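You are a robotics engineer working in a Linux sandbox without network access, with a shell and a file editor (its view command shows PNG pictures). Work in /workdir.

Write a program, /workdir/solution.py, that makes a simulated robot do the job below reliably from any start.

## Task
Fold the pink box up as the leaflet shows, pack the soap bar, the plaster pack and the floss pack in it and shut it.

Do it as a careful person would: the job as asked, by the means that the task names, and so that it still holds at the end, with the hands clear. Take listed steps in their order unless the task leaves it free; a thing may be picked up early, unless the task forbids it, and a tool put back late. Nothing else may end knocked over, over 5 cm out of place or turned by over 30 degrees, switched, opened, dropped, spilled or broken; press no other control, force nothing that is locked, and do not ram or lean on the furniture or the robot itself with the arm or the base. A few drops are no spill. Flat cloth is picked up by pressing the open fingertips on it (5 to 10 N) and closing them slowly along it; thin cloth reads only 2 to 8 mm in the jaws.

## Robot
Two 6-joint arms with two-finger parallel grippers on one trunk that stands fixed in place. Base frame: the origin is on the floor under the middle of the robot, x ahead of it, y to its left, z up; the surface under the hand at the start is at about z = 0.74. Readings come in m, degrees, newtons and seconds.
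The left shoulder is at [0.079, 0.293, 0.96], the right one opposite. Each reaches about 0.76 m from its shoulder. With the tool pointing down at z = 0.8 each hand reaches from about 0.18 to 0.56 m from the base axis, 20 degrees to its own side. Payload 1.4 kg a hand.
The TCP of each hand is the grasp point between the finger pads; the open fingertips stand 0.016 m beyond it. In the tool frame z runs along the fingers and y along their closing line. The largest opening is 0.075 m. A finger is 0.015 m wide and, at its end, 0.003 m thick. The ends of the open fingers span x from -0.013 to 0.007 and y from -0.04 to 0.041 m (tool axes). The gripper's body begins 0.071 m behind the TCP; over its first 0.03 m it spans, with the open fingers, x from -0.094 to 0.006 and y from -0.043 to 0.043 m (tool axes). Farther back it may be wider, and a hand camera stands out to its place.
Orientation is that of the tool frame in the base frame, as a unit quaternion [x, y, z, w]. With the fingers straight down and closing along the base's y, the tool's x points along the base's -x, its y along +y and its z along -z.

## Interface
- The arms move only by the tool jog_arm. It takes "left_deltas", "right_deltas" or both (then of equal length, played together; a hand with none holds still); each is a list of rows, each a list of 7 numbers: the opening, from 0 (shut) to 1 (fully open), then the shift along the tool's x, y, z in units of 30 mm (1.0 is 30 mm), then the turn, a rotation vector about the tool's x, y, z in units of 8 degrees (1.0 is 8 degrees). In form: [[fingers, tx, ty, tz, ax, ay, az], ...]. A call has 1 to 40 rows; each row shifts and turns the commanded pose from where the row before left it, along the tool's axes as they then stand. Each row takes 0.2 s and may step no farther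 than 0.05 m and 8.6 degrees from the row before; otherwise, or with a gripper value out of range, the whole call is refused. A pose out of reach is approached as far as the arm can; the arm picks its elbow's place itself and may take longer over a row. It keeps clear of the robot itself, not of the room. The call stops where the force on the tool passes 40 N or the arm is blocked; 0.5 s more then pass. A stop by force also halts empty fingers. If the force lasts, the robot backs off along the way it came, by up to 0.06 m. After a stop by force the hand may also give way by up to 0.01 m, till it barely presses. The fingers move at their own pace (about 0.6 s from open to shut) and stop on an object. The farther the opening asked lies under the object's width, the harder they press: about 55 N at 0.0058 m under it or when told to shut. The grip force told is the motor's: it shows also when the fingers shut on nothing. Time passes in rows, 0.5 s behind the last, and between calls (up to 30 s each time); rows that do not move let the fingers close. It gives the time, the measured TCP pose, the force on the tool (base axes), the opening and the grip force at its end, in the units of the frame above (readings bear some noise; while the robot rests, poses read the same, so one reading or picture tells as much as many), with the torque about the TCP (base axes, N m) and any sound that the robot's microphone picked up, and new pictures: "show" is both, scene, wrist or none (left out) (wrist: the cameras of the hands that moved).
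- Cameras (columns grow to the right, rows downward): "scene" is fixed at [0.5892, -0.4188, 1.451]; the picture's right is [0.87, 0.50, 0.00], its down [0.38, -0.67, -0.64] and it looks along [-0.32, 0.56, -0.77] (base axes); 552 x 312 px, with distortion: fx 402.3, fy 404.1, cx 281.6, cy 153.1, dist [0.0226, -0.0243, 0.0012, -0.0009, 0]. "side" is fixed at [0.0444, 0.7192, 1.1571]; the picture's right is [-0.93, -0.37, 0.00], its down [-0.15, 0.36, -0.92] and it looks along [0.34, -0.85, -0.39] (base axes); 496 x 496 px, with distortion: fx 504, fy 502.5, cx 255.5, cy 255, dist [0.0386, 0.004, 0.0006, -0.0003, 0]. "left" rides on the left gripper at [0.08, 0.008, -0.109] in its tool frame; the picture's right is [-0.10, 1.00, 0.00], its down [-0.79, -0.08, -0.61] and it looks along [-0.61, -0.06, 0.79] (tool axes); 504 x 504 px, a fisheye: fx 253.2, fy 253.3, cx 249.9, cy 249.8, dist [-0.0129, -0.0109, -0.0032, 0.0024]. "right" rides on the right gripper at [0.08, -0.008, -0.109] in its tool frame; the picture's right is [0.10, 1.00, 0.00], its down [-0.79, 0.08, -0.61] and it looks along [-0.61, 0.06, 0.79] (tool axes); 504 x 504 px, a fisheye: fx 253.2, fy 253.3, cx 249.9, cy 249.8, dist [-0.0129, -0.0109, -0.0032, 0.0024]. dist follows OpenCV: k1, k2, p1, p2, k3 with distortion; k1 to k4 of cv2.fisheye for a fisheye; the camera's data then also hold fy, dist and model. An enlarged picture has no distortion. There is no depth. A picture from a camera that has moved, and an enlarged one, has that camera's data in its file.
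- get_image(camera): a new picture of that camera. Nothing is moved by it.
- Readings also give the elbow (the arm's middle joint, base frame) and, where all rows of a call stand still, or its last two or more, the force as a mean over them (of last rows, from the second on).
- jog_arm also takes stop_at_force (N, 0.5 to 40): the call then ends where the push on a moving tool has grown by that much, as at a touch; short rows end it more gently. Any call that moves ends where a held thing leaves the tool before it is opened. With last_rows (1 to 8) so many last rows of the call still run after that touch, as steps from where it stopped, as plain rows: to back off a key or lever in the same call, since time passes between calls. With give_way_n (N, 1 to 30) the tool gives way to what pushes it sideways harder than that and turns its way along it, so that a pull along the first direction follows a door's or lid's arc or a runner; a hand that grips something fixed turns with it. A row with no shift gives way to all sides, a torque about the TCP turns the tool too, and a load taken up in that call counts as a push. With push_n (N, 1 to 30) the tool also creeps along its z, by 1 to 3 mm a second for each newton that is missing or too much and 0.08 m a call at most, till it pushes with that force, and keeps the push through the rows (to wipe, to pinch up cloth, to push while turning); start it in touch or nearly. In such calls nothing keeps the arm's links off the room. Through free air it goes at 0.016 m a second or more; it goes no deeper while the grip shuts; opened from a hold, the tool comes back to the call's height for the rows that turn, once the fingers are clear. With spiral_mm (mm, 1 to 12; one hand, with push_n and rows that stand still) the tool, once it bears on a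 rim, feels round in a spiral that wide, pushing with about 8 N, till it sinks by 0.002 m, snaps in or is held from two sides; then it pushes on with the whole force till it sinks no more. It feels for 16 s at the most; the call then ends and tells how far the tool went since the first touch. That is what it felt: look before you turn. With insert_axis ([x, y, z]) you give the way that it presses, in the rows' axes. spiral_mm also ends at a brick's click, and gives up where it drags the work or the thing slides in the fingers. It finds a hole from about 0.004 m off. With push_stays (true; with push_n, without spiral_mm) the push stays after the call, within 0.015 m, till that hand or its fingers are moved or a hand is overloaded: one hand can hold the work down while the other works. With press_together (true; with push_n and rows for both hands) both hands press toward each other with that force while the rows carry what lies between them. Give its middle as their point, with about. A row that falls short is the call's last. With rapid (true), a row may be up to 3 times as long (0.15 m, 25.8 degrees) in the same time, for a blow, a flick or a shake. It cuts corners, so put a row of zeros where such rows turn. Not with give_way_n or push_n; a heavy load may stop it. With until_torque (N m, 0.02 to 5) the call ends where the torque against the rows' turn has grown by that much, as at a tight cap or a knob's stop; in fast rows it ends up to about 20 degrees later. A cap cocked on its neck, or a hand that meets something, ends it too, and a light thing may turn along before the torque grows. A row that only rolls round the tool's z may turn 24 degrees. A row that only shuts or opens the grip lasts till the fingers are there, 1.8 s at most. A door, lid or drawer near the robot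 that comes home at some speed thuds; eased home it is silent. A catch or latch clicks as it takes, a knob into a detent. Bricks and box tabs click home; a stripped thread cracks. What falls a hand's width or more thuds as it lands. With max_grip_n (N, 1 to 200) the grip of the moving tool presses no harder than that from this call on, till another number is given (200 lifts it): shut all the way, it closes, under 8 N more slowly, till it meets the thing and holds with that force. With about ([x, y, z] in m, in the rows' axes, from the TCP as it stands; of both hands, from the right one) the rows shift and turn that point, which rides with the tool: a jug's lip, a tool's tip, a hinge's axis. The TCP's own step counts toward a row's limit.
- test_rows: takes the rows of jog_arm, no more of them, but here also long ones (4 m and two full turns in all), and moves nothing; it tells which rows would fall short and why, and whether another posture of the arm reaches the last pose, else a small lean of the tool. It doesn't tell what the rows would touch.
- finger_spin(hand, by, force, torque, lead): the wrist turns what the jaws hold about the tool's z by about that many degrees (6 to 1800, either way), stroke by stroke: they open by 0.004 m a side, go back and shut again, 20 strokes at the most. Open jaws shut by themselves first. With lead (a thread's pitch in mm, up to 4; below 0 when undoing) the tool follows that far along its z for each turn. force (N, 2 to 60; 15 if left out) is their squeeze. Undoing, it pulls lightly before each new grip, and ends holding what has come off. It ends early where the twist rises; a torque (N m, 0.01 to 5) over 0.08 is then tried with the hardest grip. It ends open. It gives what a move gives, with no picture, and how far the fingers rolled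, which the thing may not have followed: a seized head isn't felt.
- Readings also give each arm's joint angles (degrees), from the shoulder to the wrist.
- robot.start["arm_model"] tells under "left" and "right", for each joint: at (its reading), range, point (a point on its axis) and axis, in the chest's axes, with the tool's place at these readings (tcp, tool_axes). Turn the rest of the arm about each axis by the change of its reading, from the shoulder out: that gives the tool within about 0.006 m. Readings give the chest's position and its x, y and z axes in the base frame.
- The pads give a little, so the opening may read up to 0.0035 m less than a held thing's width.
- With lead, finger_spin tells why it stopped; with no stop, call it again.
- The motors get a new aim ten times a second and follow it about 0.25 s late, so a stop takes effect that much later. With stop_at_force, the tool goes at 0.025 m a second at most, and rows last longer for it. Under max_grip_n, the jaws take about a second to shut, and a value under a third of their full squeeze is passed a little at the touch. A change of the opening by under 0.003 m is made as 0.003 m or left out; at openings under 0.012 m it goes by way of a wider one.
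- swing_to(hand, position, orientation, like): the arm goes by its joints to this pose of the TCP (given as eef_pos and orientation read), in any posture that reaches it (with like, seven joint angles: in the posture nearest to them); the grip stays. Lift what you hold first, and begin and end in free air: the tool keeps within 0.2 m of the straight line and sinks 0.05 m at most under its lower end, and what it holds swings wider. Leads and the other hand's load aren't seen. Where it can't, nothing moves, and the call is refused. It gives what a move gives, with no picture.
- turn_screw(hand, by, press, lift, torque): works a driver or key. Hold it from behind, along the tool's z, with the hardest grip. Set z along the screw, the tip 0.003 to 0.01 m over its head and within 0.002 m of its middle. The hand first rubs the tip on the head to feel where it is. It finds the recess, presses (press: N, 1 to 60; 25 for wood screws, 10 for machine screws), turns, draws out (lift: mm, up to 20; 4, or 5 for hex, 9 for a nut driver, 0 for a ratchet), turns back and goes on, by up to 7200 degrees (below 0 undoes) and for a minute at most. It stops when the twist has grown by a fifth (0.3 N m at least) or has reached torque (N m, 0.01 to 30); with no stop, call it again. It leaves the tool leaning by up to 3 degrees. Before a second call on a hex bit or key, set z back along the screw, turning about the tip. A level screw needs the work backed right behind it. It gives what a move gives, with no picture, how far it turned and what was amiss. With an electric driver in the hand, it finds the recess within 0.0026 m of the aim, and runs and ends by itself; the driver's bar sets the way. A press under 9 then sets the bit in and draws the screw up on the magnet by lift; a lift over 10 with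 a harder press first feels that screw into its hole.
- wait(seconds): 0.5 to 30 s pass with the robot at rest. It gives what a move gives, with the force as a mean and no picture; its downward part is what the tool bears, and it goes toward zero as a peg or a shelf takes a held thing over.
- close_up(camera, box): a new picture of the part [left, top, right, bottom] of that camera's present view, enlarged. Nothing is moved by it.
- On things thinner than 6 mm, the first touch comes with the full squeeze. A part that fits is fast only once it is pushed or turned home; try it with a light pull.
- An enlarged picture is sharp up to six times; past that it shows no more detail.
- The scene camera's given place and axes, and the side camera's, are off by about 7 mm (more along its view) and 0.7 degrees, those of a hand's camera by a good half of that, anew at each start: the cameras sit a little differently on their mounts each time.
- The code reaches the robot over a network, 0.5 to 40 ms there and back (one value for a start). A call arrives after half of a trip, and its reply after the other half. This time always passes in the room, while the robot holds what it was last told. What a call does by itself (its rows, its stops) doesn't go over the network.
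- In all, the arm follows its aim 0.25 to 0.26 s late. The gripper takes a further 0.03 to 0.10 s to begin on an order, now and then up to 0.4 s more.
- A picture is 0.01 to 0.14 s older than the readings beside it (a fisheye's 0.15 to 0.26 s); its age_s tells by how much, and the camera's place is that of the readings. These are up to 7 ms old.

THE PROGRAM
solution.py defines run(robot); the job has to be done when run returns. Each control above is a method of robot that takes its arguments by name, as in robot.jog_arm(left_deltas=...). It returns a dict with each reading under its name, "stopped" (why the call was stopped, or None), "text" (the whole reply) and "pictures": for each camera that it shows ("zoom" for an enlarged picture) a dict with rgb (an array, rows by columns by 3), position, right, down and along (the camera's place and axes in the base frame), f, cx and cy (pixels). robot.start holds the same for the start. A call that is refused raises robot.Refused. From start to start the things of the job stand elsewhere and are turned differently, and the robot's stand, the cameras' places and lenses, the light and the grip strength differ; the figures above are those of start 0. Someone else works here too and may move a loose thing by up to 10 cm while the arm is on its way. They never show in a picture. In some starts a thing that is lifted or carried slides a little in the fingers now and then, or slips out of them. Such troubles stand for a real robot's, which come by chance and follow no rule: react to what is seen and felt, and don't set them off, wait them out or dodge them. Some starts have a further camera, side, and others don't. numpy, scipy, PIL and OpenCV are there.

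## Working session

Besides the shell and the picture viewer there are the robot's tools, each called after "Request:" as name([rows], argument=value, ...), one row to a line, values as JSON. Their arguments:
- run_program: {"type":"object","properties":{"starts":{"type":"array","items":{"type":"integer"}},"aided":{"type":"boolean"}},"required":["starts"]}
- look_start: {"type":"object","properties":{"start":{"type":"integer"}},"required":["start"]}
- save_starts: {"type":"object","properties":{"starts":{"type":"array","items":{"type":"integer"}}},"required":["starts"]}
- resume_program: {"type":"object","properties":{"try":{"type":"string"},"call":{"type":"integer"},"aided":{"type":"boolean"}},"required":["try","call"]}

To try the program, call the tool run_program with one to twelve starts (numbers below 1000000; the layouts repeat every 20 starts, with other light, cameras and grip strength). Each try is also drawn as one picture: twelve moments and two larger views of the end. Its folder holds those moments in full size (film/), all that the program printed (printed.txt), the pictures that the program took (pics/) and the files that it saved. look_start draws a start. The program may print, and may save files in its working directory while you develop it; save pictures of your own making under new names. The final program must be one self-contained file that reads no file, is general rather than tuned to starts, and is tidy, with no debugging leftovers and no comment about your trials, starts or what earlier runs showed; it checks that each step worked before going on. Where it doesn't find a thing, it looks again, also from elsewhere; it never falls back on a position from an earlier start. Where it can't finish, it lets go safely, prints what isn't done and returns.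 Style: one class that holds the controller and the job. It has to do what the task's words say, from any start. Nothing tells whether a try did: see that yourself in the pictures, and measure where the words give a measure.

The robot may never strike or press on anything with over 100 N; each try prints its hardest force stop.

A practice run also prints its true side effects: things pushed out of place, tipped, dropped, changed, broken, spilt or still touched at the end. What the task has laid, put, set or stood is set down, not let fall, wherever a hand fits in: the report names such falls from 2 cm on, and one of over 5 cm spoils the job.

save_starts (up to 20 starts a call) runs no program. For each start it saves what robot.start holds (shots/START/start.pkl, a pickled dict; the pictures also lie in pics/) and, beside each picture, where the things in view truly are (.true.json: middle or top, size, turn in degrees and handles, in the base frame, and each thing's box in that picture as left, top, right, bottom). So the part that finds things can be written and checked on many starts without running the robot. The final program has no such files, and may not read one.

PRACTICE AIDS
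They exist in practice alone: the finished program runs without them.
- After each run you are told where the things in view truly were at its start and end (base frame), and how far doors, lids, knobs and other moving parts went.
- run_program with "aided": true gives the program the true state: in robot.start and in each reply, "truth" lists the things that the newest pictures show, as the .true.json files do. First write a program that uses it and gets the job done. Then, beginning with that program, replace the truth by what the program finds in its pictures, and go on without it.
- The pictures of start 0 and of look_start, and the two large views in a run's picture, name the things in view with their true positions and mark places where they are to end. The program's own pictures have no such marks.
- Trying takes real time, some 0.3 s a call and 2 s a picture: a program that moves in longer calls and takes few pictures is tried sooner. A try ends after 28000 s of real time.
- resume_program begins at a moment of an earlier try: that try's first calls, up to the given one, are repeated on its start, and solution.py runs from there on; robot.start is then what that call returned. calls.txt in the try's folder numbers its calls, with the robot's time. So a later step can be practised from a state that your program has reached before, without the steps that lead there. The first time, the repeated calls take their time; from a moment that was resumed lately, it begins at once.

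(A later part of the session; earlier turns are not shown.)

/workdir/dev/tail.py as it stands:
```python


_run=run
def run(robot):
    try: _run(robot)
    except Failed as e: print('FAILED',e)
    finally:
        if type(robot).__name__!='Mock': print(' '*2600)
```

```bash
cd /workdir && cat src/25_find.py; cat dev/full.py dev/fresh.py; cat mk.sh lg.sh
```

```text
    # ---------------------------------------------------------------- finding things

    def match_box(self, views, middle, yaws, span):
        def faces_at(yaw):
            shape = self.state[:SHAPE].copy()
            shape[BOX] = *middle, yaw
            return box_faces(shape)

        return match("box", views, faces_at, middle, yaws, span, 0.4, 4 * MM)

    def search_blank(self, views):
        """Place (x, y, yaw) of the flat blank anywhere before the robot, and its score."""
        middle, yaws = np.array([0.38, 0, TABLE]), np.radians(np.arange(-90, 270, 4))
        return best_match(self.match_box(views, middle, yaws, 0.32), middle, yaws, 4 * MM)

    def search_box(self, views):
        """Take the box to stand at the place near its last one that fits the views best."""
        for span, turns in ((0.12, np.arange(-36, 37, 6)), (0.03, np.arange(-6, 7, 3))):
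            middle, yaws = self.state[:3].copy(), self.state[3] + np.radians(turns)
            self.state[[0, 1, 3]] = best_match(self.match_box(views, middle, yaws, span), middle, yaws, 4 * MM)[0]
        self.unsettle(8, 4)

    def search_good(self, name, views, near=None, span=0.12):
        """Place (x, y, yaw) of a thing to pack, anywhere or near a place, and its score."""
        height = self.state[2] + GOODS[name][2] * MM * (1 if name == "floss pack" else 0.5)
        place, span = (np.array([0.5, 0, 0]), 0.45) if near is None else (near, span)
        for step, turns in ((3 * MM, np.arange(-90, 90, 10)), (2 * MM, np.arange(-12, 13, 4)), (MM, np.arange(-4, 5))):
            middle, yaws = np.r_[place[:2], height], place[2] + np.radians(turns)
            scores = match(name, views, lambda yaw: block_faces(name, (*middle[:2], yaw), self.state[2]), middle, yaws, span, 0.07, step)
            (place, score), span = best_match(scores, middle, yaws, step), 0.03 if step > 2 * MM else 0.01
        return place, score

    def find_blank(self):
        """Find the flat blank in all cameras' pictures, and take the side on which its lid lies."""
        self.state[2], self.state[HANDED] = TABLE, 1
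        for hand in HANDS:
            self.park(hand)
        place, score = self.search_blank([self.view(name) for name in ("scene", *HANDS)])
        if score < 0.8:
            raise Failed("the flat pink box is not in sight")
        self.state[[0, 1, 3]], self.state[HANDED] = place, np.sign(np.cos(place[2]))

    def find_box(self, groups):
        """Find the box again from above with both hands' cameras, and see how these groups of its creases stand."""
        for end, along in ((-1, -90), (1, 170)):
            hand, (x, y, _) = self.hand_at(end), carry(box_frame(self.state), along * MM * Y)
            pose = self.leaning(hand, frame([max(x, 0.3) + 0.05, y, self.state[2] + 0.24], stance(0, 5)))
            self.travel(hand, Aim(pose, OPENING, ()), 200)
        pictures = {hand: self.view(hand).picture for hand in HANDS}
        self.search_box([self.placed(*pair) for pair in pictures.items()])
        for _ in range(2):
            for names in groups:
                self.choose_angles(names, [self.placed(*pair) for pair in pictures.items()])
            self.unsettle(3, 1.5)
            for pair in pictures.items():
                self.fit_picture(*pair)
        miss = min(misfit(self.placed(*pair), self.state).sum() for pair in pictures.items())
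        self.unsettle(2, 1)
        for hand in HANDS:
            self.park(hand, 200)
        if miss > 0.15:
            raise Failed("the box is not in sight")

    def look_down(self, hand, x, y):
        """A view of the table around a place from above."""
        pose = self.leaning(hand, frame([x - 0.1, y, self.state[2] + 0.24], stance(0, 10)))
        self.travel(hand, Aim(pose, OPENING, ()), 200)
        return self.look(hand)

    def find_goods(self, names):
        """Look the table over with both hands' cameras for these things."""
        for x, spots in ((0.48, (0.22, 0.02)), (0.56, (0.32, 0.12)), (0.4, (0.32, 0.1))):
            views = []
            for hand, side in zip(HANDS, (1, -1)):
                views += [self.look_down(hand, x, side * y) for y in spots]
                self.park(hand, 200)
            found = {name: self.search_good(name, views) for name in names}
            self.goods.update({name: place for name, (place, score) in found.items() if score > 1.3})
            names = [name for name, (_, score) in found.items() if score <= 1.3]
            if not names:
                return
        raise Failed(f"the {names[0]} is not in sight")

    def find_table_edge(self):
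        """The table's near edge is the last dark line across the picture before the box."""
        picture = self.view("scene").picture
        self.fit_picture("scene", picture)
        middle, cells, step = np.array([0.3, 0, self.state[2]]), 200, 2 * MM
        rgb = balanced(overhead(self.placed("scene", picture), middle, cells, step))
        pale, light = np.abs(rgb - 1).max(-1) < 0.15, rgb.mean(-1)
        drop = pale[4:-2] & pale[6:] & (light[:-6] < 0.85 * light[4:-2]) & (light[:-6] > 0)
        places = middle[0] + (np.arange(len(drop)) - cells) * step
        lines = places[(drop.sum(1) > 50) & (places < self.state[0] - 0.08)]
        self.table_edge = lines.max() if len(lines) else self.state[0] - 0.13

    def survey(self):
        self.find_table_edge()
        self.find_goods(list(GOODS))
        self.row_end = max(self.top_of(name)[:, 0].max() for name in GOODS)

    # ---------------------------------------------------------------- making room

    def top_of(self, name, place=None):
        """Points on the top of a thing to pack, where it lies or at another place."""
        x, y, yaw = self.goods[name] if place is None else place
        shares = np.linspace(-0.5, 0.5, 5)
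        points = np.array(list(product(shares, shares, [1]))) * GOODS[name] * MM
        return carry(frame([x, y, self.state[2]], exp_turn(UP * yaw)), points)

    def points_on(self, panels):
        poses = panel_poses(self.state)[0]
        return np.vstack([carry(poses[name], GRIDS[name]) for name in panels])

    def obstacles(self, but):
        """Points on the robot's plate, on the box and on the things to pack, but for one."""
        tops = [self.top_of(name, place) for name, place in {**self.goods, **self.packed}.items() if name != but]
        return np.vstack([ROBOT_PLATE, self.points_on(CREASES), *tops])

    @staticmethod
    def leeway(aim, points):
        """How far (mm) the points stay from the hand."""
        local, half = carry(np.linalg.inv(aim.pose), points) / MM, aim.width / 2
        blocks = [(-18, 7, half + 5, -1, 16), (-33, 7, half + 8, -18, -1), (-48, 7, half + 14, -30, -18), (-62, 7, half + 19, -42, -30),
                  (-94, 7, max(half + 24, 43), -86, -42), (-75, -13, 31, -190, -86), (-90, 5, 55, -250, -190), (-15, 110, 27, -141, -97)]
        return min(outside(local, (x0, -y, z0), (x1, y, z1)) for x0, x1, y, z0, z1 in blocks)

    def over_good(self, place, yaw, lean, height, width, force=None):
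        """Aim that puts the fingertips at a height over a place on the table."""
        axes, point = stance(np.degrees(yaw), lean), np.r_[place[:2], self.state[2] + height * MM]
        return Aim(frame(point - axes @ TIP * MM, axes), width, () if force is None else [(force, point)])

    def foot(self, hand):
        return self.forward(hand, self.joints[hand])[1][0][:2]

    def hands_for(self, place):
        return sorted(HANDS, key=lambda hand: np.linalg.norm(place[:2] - self.foot(hand)))

    def go_over(self, hand, aim):
        """Bring one hand over the things to pack, with the other out of the way."""
        self.park(HANDS[hand == "left"])
        self.travel(hand, aim)

    def sight(self, hand, name, sure=False):
        """Look at a thing from close by. Returns whether it lies where it was thought to; if that is sure, it is not searched for."""
        known = self.goods[name]
        place, score = self.search_good(name, [self.look(hand)], known, 0.03 if sure else 0.12)
        if score < 0.65:
            if not sure:
                self.park(hand, 200)
                self.find_goods([name])
            return sure
        place[2] = known[2] + wrapped(place[2] - known[2], np.pi / 2 if name == "floss pack" else np.pi)
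        self.goods[name] = place
        return np.linalg.norm(place[:2] - known[:2]) < 12 * MM and abs(place[2] - known[2]) < 0.2

    def drag_path(self, hand, name, target):
        """Aims that slide a thing to the target with two fingertips on its top."""
        start, obstacles = self.goods[name], self.obstacles(name)
        way, out = target - start, start[:2] - self.foot(hand)
        push = 2.5 * np.r_[way[:2], 0] / max(np.linalg.norm(way[:2]), 0.03)

        def step(share, aside):
            yaw = np.arctan2(out[1], out[0]) + aside + (share - 0.2) * 1.35 * way[2]
            for lean in range(20, 48, 3):
                aim = self.over_good(start + share * way, yaw, lean, GOODS[name][2], GOODS[name][1] - 14, push * (share > 0) - 7 * UP)
                if self.within_reach(hand, [aim, drawn_back(aim, -15), drawn_back(aim, -10, 15)]):
                    return aim if min(self.leeway(drawn_back(aim, 0, up), obstacles) for up in (0, 50, 100, 150)) > 4 else None
            return None

        for aside in np.radians([0, 20, -20, 40, -40, 60, -60]):
            path = [step(share, aside) for share in np.linspace(0, 1, 6)]
            if None not in path:
                return path
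        raise Failed(f"the {name} is out of reach")

    def drag(self, name, target):
        """Slide a thing to the target (x, y, yaw); it is left alone if it is found to lie elsewhere than was thought."""
        hand = self.hands_for(self.goods[name])[0]
        self.go_over(hand, drawn_back(self.drag_path(hand, name, target)[0], 35, 25)._replace(width=OPENING))
        if self.sight(hand, name):
            path = self.drag_path(hand, name, target)
            self.move(hand, [drawn_back(path[0], 0, 10)], 15)
            self.settle(hand, drawn_back(path[0], 0, 10), 1.5 * MM)
            self.move(hand, [drawn_back(path[0], 0)] + path, 8)
            self.goods[name] = np.r_[carry(self.tool(hand), TIP * MM)[:2], target[2]]
            self.ease(hand, 12)
            self.move(hand, [drawn_back(Aim(self.tool(hand), OPENING, ()), 30, 20)])
            self.sight(hand, name)
        return hand

    def standing_at(self, site):
        """The box's x, y and yaw in the room for a site, whose y counts toward the lid and whose yaw brings the lid nearer."""
        x, y, yaw = site
        return np.array([x, y, yaw] if self.state[HANDED] > 0 else [x, -y, np.pi - yaw])

    def room_at(self, place, stage, points):
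        """How far (mm) the points are from the box's footprint at a place, and how much too near the robot it is."""
        box = box_frame([place[0], place[1], 0, place[2], self.state[HANDED]])
        local = carry(np.linalg.inv(box), points)[:, :2] / MM
        short = max(max(least, self.table_edge) - carry(box, np.r_[point, 0] * MM)[0] for point, least in stage.outposts)
        return min(outside(local, *corners) for corners in stage.footprint), max(short / MM, 0)

    def spare(self, name):
        """How far a thing can go back toward the end of the row."""
        spare = self.row_end - self.top_of(name)[:, 0].max()
        return spare if spare > 15 * MM else 0

    def make_room(self, name, side):
        """Slide the box by a side (0: flat) to where a stage of the work has room, and first push back what lies in the way."""
        stage = STAGES[name]
        lined_up = np.vstack([self.top_of(good) + self.spare(good) * X for good in self.goods] + [np.full((1, 3), 9.0)])

        def cost(place):
            room, short = self.room_at(place, stage, lined_up)
            miss = place - self.standing_at((stage.x, stage.y, 0))
            miss[2] = wrapped(miss[2])
            return np.square([*(miss / (0.02, 0.025, 0.09)), max(14 - room, 0) / 4, short / 2]).sum()

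        sites = product(stage.x + np.arange(-0.05, 0.061, 0.005), stage.y + np.arange(-0.03, 0.031, 0.015), np.radians(np.arange(-8, 11, 2)))
        best = min(map(self.standing_at, sites), key=cost)
        for good in list(self.goods):
            for _ in range(3):
                room = self.room_at(best, stage, self.top_of(good))[0]
                if room < 8 and self.spare(good):
                    self.park(self.drag(good, self.goods[good] + min(self.spare(good), (25 - room) * MM) * X))
        for _ in range(2):
            if cost(self.state[[0, 1, 3]]) > cost(best) + 3:
                self.park(self.shift_box(side, best) if side else self.drag_blank(best))
        self.site = self.state[[0, 1, 3]]

    def keep_site(self):
        """Slide the box back if it has been moved off the place where it is packed and shut."""
        miss = self.state[[0, 1, 3]] - self.site
        if np.linalg.norm(miss[:2]) > 20 * MM or abs(wrapped(miss[2])) > np.radians(8):
            self.make_room("packing", 1)

    # ---------------------------------------------------------------- folding
def go(s,after=None,until=None):
    L=[x[1:] for x in s.steps()];names=[s.TAGS[f.__name__] for f,_ in L]
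    for n,f in list(zip(names,L))[names.index(after)+1 if after else 0:]:
        if not s.attempt(*f,s.tries):print('NOT DONE',n);return
        if n==until:break
    print('DONE')
def run(robot):
    s=fresh(robot);s.truth(robot.start);go(s)
#!/bin/bash
cd /workdir
if [ -n "$1" ]; then cat src/*.py dev/harness.py "$@" dev/tail.py > solution.py; else cat src/*.py > solution.py; fi
python3 -c "import solution"
#!/bin/bash
# lg.sh RUN [grep -v pattern]
cd /workdir; grep -v '^ *$' runs/$1/printed.txt | sed -E 's/FS(8[89]|9[0-2]) NS(8[89]|9[0-2]) ff(89|9[01]) nf(89|9[01]) //; s/FW(89|90) WT(79|8[0-9]) IW(9[0-9]|10[01]) ?//; s/fb(88|89|9[01]) nb(88|89|9[01]) ?//; s/  +/ /g; s/\[ /[/g' | cut -c1-${W:-200}
```

```bash
cd /workdir && diff src_067/30_fold.py src/30_fold.py; cat dev/harness.py; cat dev/p1.py; cat dev/pin2.py; cat dev/jl.py; ls runs
```

```text
62,64c62,64
<             for roll, seconds in ((11, 2.5), (21, 2), (29, 1)):
<                 rolled = self.aim(inside, stance(yaw, lean, outer * roll), width, -outer, 24 * down, 4 * UP)
<                 if hand not in self.adrift and self.width(hand) > 25 and self.move(hand, [rolled._replace(width=2)], 10):
---
>             for roll, force, seconds in ((11, 22, 2), (21, 20, 2), (29, 17, 1.5)):
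>                 rolled = self.aim(inside, stance(yaw, lean, outer * roll), width, -outer, force * down, 4 * UP)
>                 if hand not in self.adrift and self.width(hand) > 25 and self.move(hand, [rolled._replace(width=2)], 5):
184c184
<             return min(20, *(self.joint_room(hand, self.reach(hand, aim.pose)) for aim in path))
---
>             return min(20, self.leeway(self.aim(point, axes, 36), lid), *(self.joint_room(hand, self.reach(hand, aim.pose)) for aim in path))
185a186
>         lid = self.points_on(("lid", "far wing", "near wing", "flap"))

import pickle, time, inspect
np.set_printoptions(precision=1, suppress=True, linewidth=190)
SHORT={'far side':'FS','near side':'NS','far front ear':'ff','near front ear':'nf','far back ear':'fb','near back ear':'nb','front wall':'FW','wall top':'WT','inner wall':'IW','back wall':'BW','lid':'LID','far wing':'fw','near wing':'nw','flap':'FL'}
def truth_name(k,handed):
    f,n=('right','left') if handed>0 else ('left','right')
    return k.replace('far',f).replace('near ',n+' ').replace('wing','lid wing').replace('flap','lid flap')
class Dev(BoxPacker):
    tries=4;verbose=1;cheat=False;finger=0;clicks=0;adrift=set()
    def truth(s,r=None):
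        d=s.__dict__.setdefault('known',{})
        d.update({t['name'].replace('pink box ',''):t for t in (r or s.reading).get('truth',[])});return d
    def true_shape(s):
        t=s.truth();b=t.get('pink box');sh=s.state[:SHAPE].copy()
        if b is None or s.mock:return sh
        sh[:2]=b['centre'][:2];sh[3]=np.radians(b['yaw'])
        for k in SHORT:
            n=truth_name(k,sh[HANDED])
            if n in t:sh[FOLD[k]]=np.radians(t[n]['now'])
        return sh
    @property
    def mock(s): return type(s.robot.r).__name__=='Mock'
    def say(s,tag,*hands):
        if s.mock:return
        t=s.truth();b=t.get('pink box');o='%5.1f #%d %s:'%(s.reading['time'],s.robot.n,tag)
        for h in hands:o+=' %s%s w%.1f g%.0f F%s'%(h[0].upper(),s.fingertip(h,s.finger),s.width(h),s.reading[h+'_grip_force'],np.round(s.reading[h+'_force']).astype(int))
        if b:
            sh=s.true_shape();o+=' box(%.0f %.0f %.1f t%.0f)'%(sh[0]*1000,sh[1]*1000,b['yaw'],b['tilt'])
            o+=' '+' '.join('%s%.0f'%(SHORT[k],np.degrees(sh[FOLD[k]])) for k in SHORT if abs(sh[FOLD[k]])>0.015)
        ex=[l for l in s.reading['text'].split('\n') if not l.startswith(('left_','right_','chest','time','stops so','left joints','right joints','truth'))]
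        print(o,*[e[:200] for e in ex])
    def box_from_truth(s):
        t=s.truth(s.robot.start)['pink box'];s.state[:5]=t['centre'][0],t['centre'][1],0.74,np.radians(t['yaw']),np.sign(np.cos(np.radians(t['yaw'])))
    def caller(s):
        own={n for n in dir(Dev) if n in Dev.__dict__}|{'move','move_both','jog','travel','settle','ease','follow','trace'}
        for f in inspect.stack(0)[2:]:
            if f.function not in own and not f.function.startswith('<'):return f.function
    def jog(s,steps,**k):
        if s.mock:s.robot.r.tag=s.caller()
        q0={h:s.read_joints(h) for h in steps};r=super().jog(steps,**k)
        if not s.mock:
            with open('jogs.pkl','ab') as f:pickle.dump(dict(n=s.robot.n,who=s.caller(),ok=r,q0=q0,steps=steps,reading={k:v for k,v in s.reading.items() if k not in('pictures','text','truth')}),f)
        if s.verbose>1 or not r or 'heard' in s.reading:s.say(s.caller(),*steps)
        return r
    split=False
    def move(s,hand,aims,*a,**k):
        if not s.split:return super().move(hand,aims,*a,**k)
        return all([super(Dev,s).move(hand,[aim],*a,**k) for aim in aims])
    def inspect(s,hand,name,degrees):
        if s.mock:return s.expect(name,degrees,3)
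        return super().inspect(hand,name,degrees)
    def fit_view(s,name,view):
        r=super().fit_view(name,view);s.misses.append(round(r*1000));return r
    def look(s,name,view=None):
        if s.mock:return View(s.robot.start['pictures'][name],np.eye(4))
        view=view or BoxPacker.view(s,name);s.misses=[]
        before={k:(v.copy() if hasattr(v,'copy') else v) for k,v in s.__dict__.items() if k in('state','covariance','joints','slack')}
        t0=s.tool(name)
        try:return super().look(name,view)
        finally:
            sh=s.true_shape();d=s.state[:SHAPE]-sh;d[3]=(d[3]+np.pi)%(2*np.pi)-np.pi
            pickle.dump(dict(before,name=name,picture=view.picture,true=sh,after=s.state.copy(),reading={k:v for k,v in s.reading.items() if k not in('pictures','text')},model=s.model,chest=s.chest,mount=s.mount),open('look_%03d.pkl'%s.robot.n,'wb'))
            if s.verbose:print('   look #%d %s %s: m%s err%s %.1f'%(s.robot.n,name,s.caller(),s.misses,d[:3]*1000,np.degrees(d[3])),*['%s%+.0f'%(SHORT[k],np.degrees(d[FOLD[k]])) for k in SHORT if abs(d[FOLD[k]])>0.035],'hand%s'%((s.tool(name)-t0)[:3,3]*1000))
    TAGS=dict(set_up='cal',fold_sides='sides',fold_ears='ears',fold_front='front',fold_lid='lid',raise_back='back',pack='packed',shut='end')
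    def attempt(s,step,*a):
        class W:
            def __eq__(w,o):return step==o
            def __ne__(w,o):return step!=o
            def __call__(w):
                try:step()
                except Exception as e:
                    import traceback;s.say('MISHAP %s %s'%(type(e).__name__,[x.name for x in traceback.extract_tb(e.__traceback__)][1:]));raise
        r=super().attempt(W(),*a)
        if step.__name__ in('set_up','pack','shut') and r and not s.mock:print(s.goods_err(GOODS))
        if r:s.ckpt(s.TAGS[step.__name__])
        return r
    def find_box(s,creases):
        if s.mock:return
        V=[];v0=s.view;s.view=lambda n:V.append((n,v0(n))) or V[-1][1]
        before={k:(v.copy() if hasattr(v,'copy') else v) for k,v in s.__dict__.items() if k in('state','covariance','joints','slack','model','chest','mount')}
        try:super().find_box(creases)
        finally:del s.view
        sh=s.true_shape();d=s.state[:SHAPE]-sh;pickle.dump(dict(before,V=[(n,v.picture) for n,v in V],true=sh),open('fbox_%03d.pkl'%s.robot.n,'wb'))
        print('   find_box #%d err%s %.1f'%(s.robot.n,d[:3]*1000,(np.degrees(d[3])+180)%360-180),*['%s%+.0f'%(SHORT[k],np.degrees(d[FOLD[k]])) for k in SHORT if abs(d[FOLD[k]])>0.035])
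    def crease(s,name):
        super().crease(name);s.say('creased '+name)
    def goods_err(s,names):
        t=s.truth();o=[]
        for g in names:
            p={**s.goods,**s.packed}[g]
            if g in t:o.append('%s(%.0f %.0f %.0f) true(%.0f %.0f %.0f %.0f t%d)'%(g[:4],p[0]*1000,p[1]*1000,np.degrees(p[2]),*np.array(t[g]['centre'])*1000,t[g]['yaw'],t[g]['tilt']))
        return ' '.join(o)
    def search_good(s,name,views,*a,**k):
        if not s.mock:pickle.dump(dict(v=[tuple(v) for v in views],name=name,a=a,state=s.state,goods=s.goods,T=s.truth()),open('view_%03d.pkl'%s.robot.n,'wb'))
        r=super().search_good(name,views,*a,**k);s.score=r[1];return r
    def sight(s,hand,name,*a):
        r=super().sight(hand,name,*a);print('   sight #%d %s %s sc%.2f %s'%(s.robot.n,s.caller(),r,s.score,s.goods_err([name])));return r
    def shift_box(s,side,place):
        print('   shift to',place*[1000,1000,57.3]);r=super().shift_box(side,place);s.say('shifted');return r
    def drag(s,name,target):
        print('   drag',name,'to',target*[1000,1000,57.3]);return super().drag(name,target)
    def zoom(s,cam,P,w):
        if s.mock:return
        P=carry(box_frame(s.state),np.array(P)*MM);p=s.robot.start['pictures'][cam]
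        c=s.camera(cam,p)[0];u=project(p,c,P);k=p['f']*w*MM/((P-c[:3,3])@c[:3,2])/2;H,W=p['rgb'].shape[:2];ky=k*H/W
        return s.robot.close_up(camera=cam,box=[int(max(0,u[0]-k)),int(max(0,u[1]-ky)),int(min(W,u[0]+k)),int(min(H,u[1]+ky))])
    def ckpt(s,tag):
        if s.mock:return
        s.say('CKPT '+tag)
        d={k:v for k,v in s.__dict__.items() if k not in('robot',)};d['start0']=s.robot.start;d['n']=s.robot.n
        pickle.dump(d,open('ck_%s.pkl'%tag,'wb'))
class Count:
    def __init__(s,r,n=0): s.r=r;s.n=n;s.start=r.start;s.Refused=r.Refused
    def __getattr__(s,k):
        def f(**kw):
            s.n+=1;return getattr(s.r,k)(**kw)
        return f
def fresh(robot,cls=None):
    s=(cls or Dev)(Count(robot))
    if s.mock:robot.bind(s)
    return s
def resume(robot,path,cls=None):
    d=pickle.load(open('/workdir/runs/%s/ck_%s.pkl'%tuple(path.split(':')),'rb'));s=object.__new__(cls or Dev);st=d.pop('start0');n=d.pop('n');s.__dict__.update(d);s.robot=Count(robot,n);s.robot.start=st
    if s.mock:robot.r=dict(s.reading);robot.bind(s)
    return s
def say(s,tag,*hands):
    sh=s.true_shape();a=np.degrees(sh[FOLD[NAME]])
    if s.on:print('%s w%.0f F%.0f a%.0f%s;'%(tag[:1],s.width(s.hh),s.reading[s.hh+'_force'][2],a,' STOP' if s.reading.get('stopped') else ''),end=' ')
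Dev.say=say
def wait(s,t):
    BoxPacker.wait(s,t)
    if t>0.6:s.say('~')
Dev.wait=wait
def pinch(self,S,rolls,width=70,pace=10,land=20):
    name=NAME;fold=FOLDS[name];hand=self.hh=self.hand_at(fold.end);edge=np.array(fold.edge);yaw=fold.yaw;self.on=False
    outward = crease_of(name)[1]
    outer, beyond = round(outward @ turn(UP, yaw) @ Y), edge + 4 * outward
    inside, lean = beyond - width * outward + 3 * UP, self.pinch_lean(hand, name, edge, yaw, width, 0)
    level = stance(yaw, lean, -outer * 2.8)
    self.travel(hand, self.aim(beyond + 14 * UP, level, width, outer));self.look(hand)
    poised = self.aim(beyond + 7 * UP, level, width, outer)
    self.move(hand, [poised]);self.settle(hand, poised)
    for down in [slant * X - UP for slant in (0, 0.15, 0.3, 0.4)]:
        landed = self.aim(inside, level, width, -outer, land * down, -6 * UP)
        if self.clear_of_robot(hand, landed):break
    print('\nS',S,width,'lean',lean,end=': ');self.on=True
    if self.move(hand, [self.aim(beyond, level, width, outer, -3 * UP), landed], 6):
        width = self.jaws(hand, 2, S)
        inside = np.r_[self.fingertip(hand, -outer)[:2], 3]
        for roll, force, seconds in rolls:
            rolled = self.aim(inside, stance(yaw, lean, outer * roll), width, -outer, force * down, 4 * UP)
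            if hand not in self.adrift and self.width(hand) > 25 and self.move(hand, [rolled._replace(width=2)], pace) and seconds:
                self.wait(seconds)
    self.on=False
    self.let_go(hand, self.width(hand) + 14, 0, 40)
    self.expect(name, self.angle(name) + 8, 10);self.unsettle(3, 1)
    self.travel(hand, self.aim(edge + 55 * UP, stance(yaw, 22), OPENING, outer), 50);self.look(hand)
    print('=> %.1f'%np.degrees(self.true_shape()[FOLD[name]]),end='')
def start(robot,p):
    s=resume(robot,p);s.verbose=2;s.on=False;lk=s.look
    def look(*a):
        s.verbose=0;r=lk(*a);s.verbose=2;return r
    s.look=look;return s
import pickle,glob,sys,re,numpy as np
sys.path.insert(0,'/workdir')
from solution import *
np.set_printoptions(precision=0,suppress=True,linewidth=200)
for run in sys.argv[1:]:
    who={int(m[1]):m[2] for m in re.finditer(r'look #(\d+) \w+ (\w+)',open('runs/%s/printed.txt'%run).read())}
    T={int(l.split()[0]):float(l.split()[1]) for l in open('runs/%s/calls.txt'%run) if l.split() and l.split()[0].isdigit()}
    J=[];f=open('runs/%s/jogs.pkl'%run,'rb')
    while True:
        try:J.append(pickle.load(f))
        except EOFError:break
    L={int(f.split('_')[-1][:-4]):f for f in sorted(glob.glob('runs/%s/look_*.pkl'%run))};ns=sorted(L)
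    for a,b in zip(ns,ns[1:]):
        if who.get(a)!='pinch_lift':continue
        A,B=pickle.load(open(L[a],'rb')),pickle.load(open(L[b],'rb'));h=A['name']
        js=[d for d in J if a<d['n']<b]
        jw=[d for d in js if d['who']=='jaws']
        if not jw:continue
        i=js.index(jw[0]);ch=np.degrees(B['true'][5:]-A['true'][5:]);k=np.abs(ch).argmax()
        nm=''.join(x[0] for x in CREASES[k].split())
        if nm not in os.environ.get('K','fs ns').split() if (os:=__import__('os')) else 0:continue
        seq=[d for d in js[i-1:] if d['who'] in('pinch_lift',) or d is jw[0]]
        print(run[-7:],'#%d %s %.0f>%.0f'%(a,nm,np.degrees(A['true'][5+k]),np.degrees(B['true'][5+k])),' '.join('w%.0f/F%.0f%s'%(d['reading'][h+'_width']*1000,d['reading'][h+'_force'][2],'' if d['ok'] else '!'+(d['reading']['stopped'] or 'short').split(':')[-1][1:16]) for d in seq))
import pickle,sys,numpy as np
np.set_printoptions(precision=1,suppress=True)
f=open('runs/%s/jogs.pkl'%sys.argv[1],'rb');a,b=int(sys.argv[2]),int(sys.argv[3])
while True:
    try:d=pickle.load(f)
    except EOFError:break
    r=d['reading']
    if a<=d['n']<=b:print(d['n'],d['who'],*['%s %s w%.1f F%s g%.0f'%(h[0],np.array(r[h+'_eef_pos'])*1000,r[h+'_width']*1000,np.round(r[h+'_force']),r[h+'_grip_force']) for h in d['steps']],r.get('heard',''),r['stopped'] or '')
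002_start1
003_start0
004_start11
005_start9
006_start5
007_start5
008_start5
009_start5
010_start5
011_start5
012_start5
013_start5
014_start5
015_start5
016_start5
016_start9
017_start5
018_start5
019_start5
020_start5
021_start5
022_start5
023_start5
024_start5
025_start5
026_start5
027_start5
028_start5
029_start5
030_start5
031_start5
032_start5
033_start9
034_start9
035_start9
036_start9
037_start9
038_start9
039_start9
040_start9
041_start9
042_start9
043_start9
044_start9
045_start9
046_start9
047_start9
048_start9
049_start9
050_start1
050_start10
050_start11
050_start13
050_start15
050_start2
050_start3
050_start4
050_start6
050_start8
051_start3
051_start4
051_start5
051_start9
052_start5
053_start5
054_start5
055_start5
056_start5
057_start5
058_start0
058_start1
058_start2
058_start4
058_start6
058_start8
059_start2
060_start2
061_start2
062_start2
063_start2
064_start0
064_start1
064_start10
064_start11
064_start13
064_start2
064_start3
064_start7
065_start2
066_start2
067_start24
067_start25
067_start26
067_start28
067_start29
067_start32
067_start34
067_start35
067_start36
067_start38
068_start40
068_start41
068_start42
068_start43
068_start47
068_start50
068_start51
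068_start53
068_start57
068_start59
069_start57
070_start57
071_start57
072_start57
```

```bash
cd /workdir && ./mk.sh && python3 dev/pin2.py $(ls runs | grep -E '^(064|067)_') | cut -c1-150
```

```text
_start0 #59 fs 0>7 w62/F29 w58/F29 w57/F22 w42/F19
_start0 #78 fs 7>13 w62/F29 w58/F30 w55/F22 w46/F20 w45/F20
_start0 #152 ns 0>12 w62/F31 w56/F31 w55/F22 w51/F22 w45/F22
_start1 #59 fs -0>7 w62/F28 w55/F27 w54/F23 w40/F20
_start1 #78 fs 7>17 w62/F27 w54/F27 w54/F22 w46/F21 w45/F21
_start1 #153 ns 0>8 w62/F27 w57/F26 w57/F20 w54/F20
_start1 #171 ns 8>14 w62/F28 w56/F27 w53/F22 w46/F21 w45/F20
_start1 #194 ns 14>23 w62/F26 w56/F26 w50/F19 w45/F20 w44/F20
start10 #59 fs 0>7 w61/F26 w55/F25 w54/F21 w29/F19
start10 #78 fs 7>16 w62/F26 w54/F26 w46/F21 w46/F20 w45/F19
start10 #162 ns 0>7 w62/F26 w57/F26 w56/F19 w40/F20
start10 #179 ns 7>13 w62/F27 w57/F27 w50/F19 w46/F18 w45/F20
start11 #74 fs -0>0 w61/F27 w52/F27 w47/F20
start11 #174 ns 0>10 w62/F26 w55/F27 w48/F20 w45/F21 w45/F20
start11 #195 ns 10>19 w62/F27 w52/F27 w46/F21 w45/F19 w44/F20
start11 #255 fs 0>7 w62/F27 w59/F27 w58/F20 w44/F20
start11 #274 fs 7>17 w62/F27 w57/F27 w48/F19 w46/F20 w45/F19
start13 #59 ns 0>4 w62/F25 w56/F26 w55/F19 w32/F20
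start13 #76 ns 4>3 w62/F25 w53/F25 w45/F20
start13 #91 ns 3>5 w62/F27 w55/F25 w47/F19
start13 #106 ns 5>4 w62/F27 w55/F25 w54/F22 w34/F19
start13 #123 ns 4>6 w62/F24 w55/F26 w43/F19
start13 #139 ns 6>6 w62/F25 w55/F25 w51/F20
start13 #168 ns 6>4 w62/F25 w55/F25 w45/F17
start13 #183 ns 4>4 w62/F26 w56/F25 w46/F15
start13 #224 ns 6>12 w63/F27 w55/F27 w54/F20 w45/F20 w45/F20
start13 #243 ns 12>20 w62/F27 w54/F27 w52/F20 w45/F21 w44/F20
start13 #300 fs 0>5 w61/F27 w58/F26 w58/F21 w45/F19
start13 #381 fs 5>9 w62/F26 w56/F27 w56/F23 w50/F20
start13 #400 fs 9>18 w62/F26 w56/F27 w48/F21 w46/F20 w45/F20
_start2 #59 fs 0>8 w61/F30 w58/F27 w57/F23 w53/F22
_start2 #75 fs 8>10 w61/F29 w58/F27 w57/F21 w39/F20
_start2 #93 fs 10>14 w61/F28 w57/F28 w49/F20 w46/F21 w45/F21
_start2 #165 ns -0>7 w62/F28 w57/F28 w56/F20 w44/F21
_start2 #182 ns 7>12 w61/F27 w56/F28 w55/F22 w49/F21 w45/F21
_start3 #59 fs 0>8 w62/F29 w58/F29 w57/F22 w45/F20
_start3 #77 fs 8>14 w61/F29 w56/F29 w55/F23 w46/F21 w45/F22
_start3 #176 ns 0>12 w61/F29 w57/F28 w57/F21 w51/F22 w45/F21
_start7 #59 fs 0>8 w62/F29 w58/F28 w58/F23 w40/F20
_start7 #78 fs 8>13 w62/F28 w58/F29 w55/F23 w46/F20 w45/F20
_start7 #152 ns 0>8 w62/F28 w58/F28 w57/F21 w54/F22 w21/F18
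_start7 #173 ns 8>19 w62/F28 w55/F27 w53/F23 w46/F21 w45/F22
start24 #73 ns 0>12 w70/F27 w62/F27 w61/F20 w46/F22 w45/F20
start24 #93 ns 12>16 w70/F27 w60/F27 w56/F21 w45/F21 w45/F20
start24 #156 fs 0>10 w69/F28 w67/F28 w66/F21 w42/F21
start24 #175 fs 10>17 w69/F27 w66/F27 w55/F20 w46/F20 w45/F18
start25 #59 fs 0>3 w70/F28 w66/F28 w24/F19
start25 #74 fs 3>10 w70/F27 w67/F26 w66/F22 w26/F19
start25 #93 fs 10>13 w69/F27 w63/F26 w57/F20 w45/F19 w45/F19
start25 #113 fs 13>12 w70/F28 w64/F27 w58/F0!the force on th
start25 #131 fs 12>12 w70/F27 w62/F28 w52/F19 w25/F0
start25 #150 fs 12>11 w70/F9 w32/F10 w1/F3
start25 #185 fs 11>11 w70/F9 w34/F10 w20/F4
start25 #202 fs 11>20 w70/F9 w33/F10 w28/F7 w25/F8 w25/F9
start26 #59 fs 0>8 w69/F26 w64/F27 w64/F22 w49/F16
start26 #77 fs 8>12 w69/F27 w61/F27 w60/F22 w40/F-1!the arm was blo
start26 #97 fs 12>20 w69/F27 w60/F27 w52/F20 w45/F19 w40/F0!the arm was blo
start26 #188 ns 0>9 w70/F28 w66/F28 w64/F20 w50/F20
start26 #206 ns 9>12 w70/F27 w64/F27 w62/F20 w55/F20 w45/F21
start26 #225 ns 12>16 w70/F27 w64/F27 w62/F22 w52/F-0!the force on th
start28 #59 ns 0>9 w70/F28 w64/F27 w63/F20 w52/F20
start28 #77 ns 9>18 w70/F28 w64/F27 w62/F22 w57/F19 w45/F20
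start28 #150 fs 0>9 w69/F27 w65/F27 w64/F22 w51/F21
start28 #169 fs 9>15 w69/F26 w65/F28 w63/F21 w55/F20 w45/F17
start29 #59 ns 0>8 w70/F28 w62/F28 w62/F21 w45/F20
start29 #78 ns 8>16 w70/F27 w63/F28 w56/F21 w46/F20 w45/F20
start29 #138 fs 0>8 w69/F29 w64/F28 w63/F21 w55/F23
start29 #157 fs 8>12 w69/F27 w64/F28 w62/F22 w55/F0!the force on th
start29 #177 fs 12>19 w69/F28 w62/F28 w58/F21 w46/F21 w45/F20
start32 #59 fs 0>10 w70/F28 w67/F28 w65/F22 w46/F22
start32 #77 fs 10>20 w70/F27 w66/F27 w64/F22 w46/F17 w45/F16
start32 #172 ns 0>13 w70/F27 w65/F28 w64/F20 w59/F20 w45/F19
start32 #191 ns 13>21 w69/F28 w63/F27 w60/F22 w52/F19 w44/F20
start34 #59 fs 0>8 w69/F26 w63/F26 w62/F20 w52/F19
start34 #77 fs 8>9 w69/F27 w61/F27 w55/F0!the force on th
start34 #95 fs 9>13 w69/F28 w63/F28 w46/F19 w46/F18 w45/F18
start34 #116 fs 13>12 w69/F28 w62/F27 w56/F0!the force on th
start34 #133 fs 12>12 w69/F26 w62/F26 w56/F-0!the force on th
start34 #150 fs 12>18 w69/F26 w60/F27 w51/F18 w46/F20 w45/F20
start34 #211 ns 0>9 w70/F29 w65/F29 w64/F21 w59/F22 w29/F18
start34 #250 ns 9>18 w70/F29 w64/F29 w61/F23 w46/F20 w45/F19
start35 #59 ns 0>10 w70/F28 w65/F27 w63/F21 w55/F20
start35 #76 ns 10>17 w70/F26 w64/F27 w58/F19 w46/F18 w45/F20
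start35 #137 fs 0>10 w69/F28 w67/F28 w66/F22 w24/F20
start35 #156 fs 10>18 w69/F26 w64/F28 w62/F22 w55/F21 w45/F20
start36 #59 fs 0>6 w69/F29 w65/F28 w64/F22 w43/F16
start36 #78 fs 6>15 w70/F28 w62/F28 w58/F21 w45/F17 w39/F0!the arm was blo
start36 #149 ns 0>8 w70/F30 w65/F28 w64/F21 w41/F20
start36 #168 ns 8>18 w70/F30 w64/F28 w63/F21 w57/F20 w45/F18
start38 #59 fs 0>8 w69/F25 w63/F26 w61/F21 w38/F18
start38 #78 fs 8>20 w69/F27 w67/F27 w64/F20 w45/F18 w45/F16
start38 #141 ns 0>9 w70/F25 w64/F26 w64/F19 w49/F20
start38 #159 ns 9>20 w70/F26 w64/F25 w61/F20 w46/F19 w45/F18
```

```bash
cd /workdir && for r in 069 070 071 072; do echo == $r; cut -c1-330 runs/${r}_start57/printed.txt | grep -v '^ *$' | head -20; done; diff src_064/30_fold.py src_067/30_fold.py | head -80
```

```text
== 069
S 11 ((11, 24, 2.5), (21, 24, 2), (29, 22, 1.5)) lean 0: p w69 F27 a-0; j w64 F27 a0; p w49 F20 a0; ~ w2 F21 a0; => 0.1
S 11 ((11, 24, 2.5), (21, 24, 2), (29, 22, 1.5)) lean 0: p w69 F26 a0; j w64 F26 a0; p w52 F20 a0; ~ w2 F20 a0; => 0.0
S 11 ((11, 24, 2.5), (21, 24, 2), (29, 22, 1.5)) lean 0: p w69 F26 a0; j w65 F26 a0; p w44 F20 a1; ~ w2 F20 a1; => 0.6                                                                                                                                                                                                                    
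== 070
S 17 [(-2, 24, 0), (0, 24, 0), (2, 24, 0), (4, 24, 0), (6, 24, 0), (8, 24, 0), (10, 24, 0), (12, 24, 0), (15, 24, 0), (18, 24, 0), (21, 24, 0), (25, 24, 0)] lean 0: p w69 F27 a0; j w62 F27 a0; p w62 F21 a1; p w62 F20 a3; p w62 F21 a6; p w62 F20 a8; p w62 F22 a11; p w62 F21 a13; p w62 F21 a16; p w61 F21 a18; p w51 F18 a4; p w34 F
S 24 [(-2, 24, 0), (0, 24, 0), (2, 24, 0), (4, 24, 0), (6, 24, 0), (8, 24, 0), (10, 24, 0), (12, 24, 0), (15, 24, 0), (18, 24, 0), (21, 24, 0), (25, 24, 0)] lean 0: p w69 F27 a4; j w63 F26 a5; p w49 F20 a8; p w46 F21 a12; p w45 F20 a14; p w45 F21 a16; p w45 F20 a18; p w45 F21 a20; p w45 F20 a22; p w45 F20 a24; p w45 F19 a26; p w
S 24 [(-2, 24, 0), (0, 24, 0), (2, 24, 0), (4, 24, 0), (6, 24, 0), (8, 24, 0), (10, 24, 0), (12, 24, 0), (15, 24, 0), (18, 24, 0), (21, 24, 0), (25, 24, 0)] lean 0: p w62 F26 a15; j w54 F26 a15; p w46 F19 a18; p w45 F20 a20; p w45 F20 a22; p w45 F21 a24; p w44 F20 a26; p w44 F20 a28; p w44 F21 a30; p w44 F20 a32; p w44 F20 a35; 
== 071
S 19 64 lean 0: p w64 F28 a0; j w60 F27 a-0; p w59 F20 a8; p w40 F20 a0; ~ w3 F21 a0; => 0.0
S 19 64 lean 0: p w63 F25 a0; j w60 F26 a-0; p w60 F21 a8; p w40 F20 a0; ~ w6 F19 a0; => 0.5                                                                                                                                                                                                                                              
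== 072
S 25 66 lean 0: p w66 F28 a-0; j w61 F27 a0; p w28 F20 a1; p w11 F20 a1; => 0.6
S 25 66 lean 0: p w65 F27 a1; j w57 F26 a0; p w60 F2 a1 STOP; => 0.0                                                                                                                                                                                                                                                                      
13c13
<                 aim = next((aim for aim in aims if self.leeway(aim, ROBOT_PLATE) > 20), aims[-1])
---
>                 aim = next((aim for aim in aims if self.leeway(aim, ROBOT_PLATE) > 14), aims[-1])
32c32
<     def pinch_lean(self, hand, name, edge, yaw, width=62, least=0):
---
>     def pinch_lean(self, hand, name, edge, yaw, width, least=0):
36,37c36,37
<         for lean in range(least, 35, 5):
<             aims = [self.aim(inside, stance(yaw, lean, outer * roll), width, -outer) for roll in (-3, 32)]
---
>         for lean in range(least, 40, 5):
>             aims = [self.aim(inside + (8, 0, up), stance(yaw, lean, outer * roll), width, -outer) for roll, up in ((-3, 18), (-3, -10), (32, 0))]
76c76
<             if self.folded(names[-1], edge)[2] <= 11:
---
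>             if self.folded(names[-1], edge)[2] <= 13.5:
83c83
<         if self.folded(names[-1], edge)[2] <= 11:
---
>         if self.folded(names[-1], edge)[2] <= 13.5:
93c93,94
<         outer, axes = round(outward @ turn(UP, fold.yaw) @ Y), stance(fold.yaw, fold.lean)
---
>         outer = round(outward @ turn(UP, fold.yaw) @ Y)
>         axes = stance(fold.yaw, self.pinch_lean(hand, name, *fold[1:5]) or fold.lean)
124c125
<         for _ in range(2):
---
>         for allowance in (20, 8):
133,134c134,135
<         if self.angle(name) < fold.least - 8:
<             raise Failed(f"the {name} does not stay up")
---
>             if self.angle(name) < fold.least - allowance:
>                 raise Failed(f"the {name} does not stay up")
147c148
<         if np.linalg.norm(self.fingertip(hand) - point) > 8 or self.jaws(hand, 0, force) < 0.8:
---
>         if np.linalg.norm(self.fingertip(hand) - point) > 12 or self.jaws(hand, 0, force) < 0.8:
170c171
<         change[2] = (change[2] + np.pi) % (2 * np.pi) - np.pi
---
>         change[2] = wrapped(change[2])
180,183c181,187
<         for lean, end in product((10, 20, 30), (-1, 1)):
<             hand, (point, axes) = self.hand_at(end), self.side_grip(side, end, 10, lean, 29)
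<             if self.within_reach(hand, self.sliding(place, self.aim(point - 45 * axes[:, 2], axes))[::3]):
<                 break
---
>         def room(choice):
>             hand, (point, axes) = self.hand_at(choice[1]), self.side_grip(side, choice[1], 10, choice[0], 29)
>             path = self.sliding(place, self.aim(point - 45 * axes[:, 2], axes))[::3]
>             return min(20, *(self.joint_room(hand, self.reach(hand, aim.pose)) for aim in path))
> 
>         lean, end = max(product((10, 20, 30), (-1, 1)), key=room)
>         hand, (point, axes) = self.hand_at(end), self.side_grip(side, end, 10, lean, 29)
213c217,218
<         if self.angle(name) < 10 and self.pinch_lean(self.hand_at(-1), name, np.array(FOLDS[name].edge), 90) is None:
---
>         fold = FOLDS[name]
>         if self.angle(name) < 10 and not self.pinch_lean(self.hand_at(-1), name, fold.edge + 15 * X, fold.yaw, fold.width, fold.lean):
```

```bash
cd /workdir && K='fw nw f' python3 dev/pin2.py $(ls runs | grep -E '^(067)_') | cut -c1-150 | awk '{print}' | head -70; echo; K='iw wt' python3 dev/pin2.py $(ls runs | grep -E '^(067|068)_') | cut -c1-170
```

```text
start24 #444 f 0>8 w54/F27 w51/F26 w50/F21 w35/F20
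start24 #463 f 8>20 w54/F27 w50/F27 w46/F20 w38/F18 w37/F19
start24 #502 fw 1>13 w54/F26 w50/F27 w49/F20 w45/F19 w37/F20
start24 #521 fw 13>26 w54/F28 w50/F27 w48/F21 w37/F19 w37/F18
start24 #608 nw 0>11 w55/F26 w50/F26 w49/F19 w41/F21 w38/F20
start24 #629 nw 11>21 w54/F26 w48/F26 w46/F21 w38/F21 w37/F22
start26 #503 f 0>12 w54/F27 w51/F25 w48/F21 w40/F17 w37/F20
start26 #523 f 12>27 w54/F25 w48/F26 w38/F21 w37/F20 w37/F19
start26 #566 fw 0>10 w54/F27 w52/F26 w50/F22 w39/F18
start26 #584 fw 10>20 w54/F27 w51/F26 w38/F19 w37/F18 w37/F18
start26 #669 nw 0>10 w55/F26 w51/F26 w50/F20 w49/F21 w20/F19
start26 #690 nw 10>19 w54/F26 w49/F26 w48/F20 w38/F20 w37/F20
start28 #418 f 0>8 w54/F24 w51/F24 w50/F17 w36/F17
start28 #437 f 8>18 w54/F24 w48/F24 w47/F19 w38/F16 w37/F18
start28 #477 fw 0>7 w55/F25 w51/F26 w51/F20 w43/F16 w15/F16
start28 #498 fw 7>19 w54/F25 w49/F26 w48/F20 w39/F19 w37/F18
start28 #561 nw 0>8 w55/F26 w49/F25 w48/F17 w39/F18
start28 #579 nw 8>20 w54/F22 w49/F23 w44/F19 w38/F19 w38/F17
start29 #412 f 0>13 w54/F28 w51/F27 w46/F18 w38/F21 w38/F19
start29 #433 f 13>22 w54/F26 w48/F25 w38/F19 w37/F20 w37/F20
start29 #473 fw 0>7 w54/F27 w49/F26 w48/F20 w43/F20 w14/F17
start29 #492 fw 7>17 w54/F27 w50/F26 w49/F21 w37/F19 w37/F20
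start29 #511 fw 17>27 w53/F27 w48/F26 w39/F20 w36/F18 w36/F18
start29 #572 nw 0>6 w55/F27 w50/F27 w49/F20 w40/F19
start29 #590 nw 6>16 w54/F28 w48/F26 w45/F22 w38/F20 w37/F20
start29 #608 nw 16>25 w54/F28 w48/F28 w43/F22 w37/F20 w36/F20
start32 #473 f 0>11 w54/F27 w51/F24 w50/F19 w43/F19 w37/F19
start32 #492 f 11>22 w54/F26 w48/F26 w44/F22 w37/F19 w37/F19
start32 #533 fw 0>13 w54/F27 w52/F28 w51/F20 w38/F16 w38/F17
start32 #554 fw 13>26 w54/F26 w50/F25 w45/F19 w37/F17 w37/F16
start32 #636 nw 0>12 w54/F25 w50/F25 w49/F19 w46/F21 w37/F18
start32 #657 nw 12>22 w54/F27 w48/F25 w46/F20 w37/F19 w37/F19
start34 #230 fw 0>1 w69/F28 w65/F29 w62/F24 w44/F0!the force on th
start34 #509 f 0>12 w54/F27 w50/F27 w50/F20 w42/F21 w38/F21
start34 #530 f 12>22 w54/F27 w48/F27 w45/F17 w37/F19 w37/F19
start34 #569 fw 0>9 w54/F27 w52/F27 w51/F19 w30/F20
start34 #588 fw 9>21 w54/F28 w52/F27 w38/F20 w38/F19 w37/F19
start34 #649 nw 0>6 w55/F29 w50/F26 w49/F21 w40/F19 w23/F20
start34 #670 nw 6>11 w54/F27 w48/F28 w48/F20 w43/F21 w37/F21
start34 #689 nw 11>21 w54/F27 w48/F27 w43/F24 w38/F21 w37/F20
start35 #458 f 0>10 w54/F27 w50/F28 w49/F22 w48/F22 w38/F18
start35 #479 f 10>22 w54/F28 w49/F28 w47/F21 w38/F20 w37/F20
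start35 #519 fw 0>13 w54/F27 w53/F27 w52/F21 w42/F19 w37/F18
start35 #540 fw 13>24 w54/F28 w51/F27 w49/F22 w41/F18 w37/F18
start35 #602 nw 0>13 w54/F27 w51/F26 w50/F22 w49/F21 w37/F19
start35 #623 nw 13>23 w54/F28 w49/F27 w48/F20 w43/F20 w37/F20
start36 #397 f 0>13 w54/F27 w50/F27 w49/F20 w38/F20 w38/F18
start36 #418 f 13>24 w54/F27 w48/F27 w43/F22 w37/F20 w37/F20
start36 #456 fw 0>13 w54/F28 w51/F26 w50/F21 w45/F18 w37/F18
start36 #477 fw 13>24 w54/F27 w50/F27 w47/F21 w37/F18 w37/F17
start36 #563 nw 0>12 w54/F27 w49/F26 w49/F21 w44/F19 w37/F20
start36 #582 nw 12>23 w54/F28 w47/F27 w44/F19 w38/F20 w37/F20
start38 #406 f 0>13 w54/F27 w50/F26 w49/F20 w42/F19 w38/F18
start38 #427 f 13>24 w54/F25 w48/F26 w42/F18 w37/F20 w37/F20
start38 #468 fw 1>14 w54/F26 w51/F27 w50/F21 w38/F18 w38/F18
start38 #488 fw 14>25 w54/F27 w50/F27 w45/F20 w37/F18 w37/F18
start38 #547 nw 0>13 w54/F25 w50/F26 w49/F18 w43/F20 w38/F20
start38 #568 nw 13>24 w54/F26 w49/F27 w38/F22 w37/F18 w37/F20

start24 #317 iw -0>8 w69/F27 w65/F28 w60/F21 w49/F20 w48/F19
start24 #338 iw 8>15 w69/F27 w63/F28 w55/F19 w48/F19 w48/F20
start26 #352 iw 0>7 w69/F26 w60/F26 w53/F19 w49/F20 w48/F19
start26 #371 iw 7>14 w69/F27 w62/F26 w54/F17 w48/F18 w47/F17
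start26 #390 iw 14>23 w69/F28 w60/F27 w44/F17 w43/F18 w42/F18
start28 #285 iw -0>7 w68/F28 w62/F28 w61/F20 w51/F18 w48/F21
start28 #306 iw 7>16 w69/F26 w63/F28 w58/F20 w52/F16 w44/F19
start29 #290 iw -0>8 w68/F27 w62/F28 w52/F20 w49/F20 w48/F19
start29 #309 iw 8>17 w69/F28 w61/F27 w53/F21 w44/F20 w43/F19
start32 #323 iw 0>8 w69/F26 w63/F28 w59/F20 w49/F20 w49/F20
start32 #344 iw 8>15 w69/F28 w62/F28 w57/F18 w48/F20 w48/F19
start32 #363 iw 15>23 w69/F27 w60/F28 w53/F19 w43/F18 w42/F18
start34 #378 iw -0>8 w69/F28 w63/F28 w52/F19 w48/F18 w48/F19
start34 #399 iw 8>16 w69/F26 w61/F27 w54/F16 w44/F20 w43/F18
start35 #302 iw -0>7 w69/F26 w64/F28 w63/F20 w53/F20 w49/F19
start35 #322 iw 7>13 w68/F27 w62/F28 w61/F20 w57/F20 w48/F20
start35 #343 iw 13>19 w69/F28 w61/F28 w55/F20 w47/F18 w46/F19
start36 #279 iw -0>8 w69/F29 w63/F28 w59/F22 w49/F18 w49/F21
start36 #298 iw 8>16 w69/F29 w64/F29 w60/F23 w48/F21 w48/F21
start38 #273 iw 0>7 w69/F26 w64/F26 w53/F18 w49/F18 w48/F17
start38 #293 iw 7>15 w68/F26 w62/F25 w52/F16 w44/F18 w44/F19
start40 #354 iw -0>8 w69/F30 w62/F29 w59/F23 w49/F16 w48/F13
start40 #373 iw 8>15 w69/F27 w63/F28 w53/F19 w48/F17 w43/F13
start40 #392 iw 15>23 w69/F29 w60/F29 w55/F18 w42/F16 w42/F12
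start41 #429 iw 0>9 w68/F26 w61/F27 w54/F18 w43/F15 w40/F12
start41 #449 iw 9>16 w69/F27 w63/F27 w52/F18 w48/F14 w42/F11
start42 #425 iw 0>8 w69/F28 w64/F28 w59/F22 w49/F17 w44/F13
start42 #444 iw 8>18 w68/F28 w62/F27 w57/F18 w44/F17 w43/F12
start43 #401 iw -0>9 w69/F28 w63/F29 w53/F17 w44/F15 w41/F10
start43 #422 iw 9>18 w69/F28 w62/F29 w55/F16 w43/F14 w42/F11
start47 #454 iw 0>8 w69/F26 w63/F29 w56/F18 w49/F17 w45/F14
start47 #475 iw 8>16 w69/F30 w63/F28 w55/F19 w44/F16 w43/F12
start50 #350 iw -0>8 w69/F25 w58/F25 w46/F15 w42/F13 w42/F11
start50 #371 iw 8>15 w69/F25 w56/F26 w48/F16 w44/F14 w42/F11
start51 #390 iw -0>9 w69/F27 w63/F27 w56/F20 w45/F15 w42/F12
start51 #410 iw 9>18 w69/F28 w60/F28 w48/F16 w43/F14 w42/F13
start53 #514 iw -0>9 w69/F28 w62/F27 w57/F18 w42/F13 w42/F11
start53 #535 iw 9>16 w69/F27 w63/F27 w54/F18 w43/F13 w42/F11
start59 #322 iw -0>9 w69/F27 w58/F26 w52/F17 w43/F15 w42/F12
start59 #343 iw 9>16 w68/F26 w56/F25 w48/F16 w43/F15 w42/F11
```

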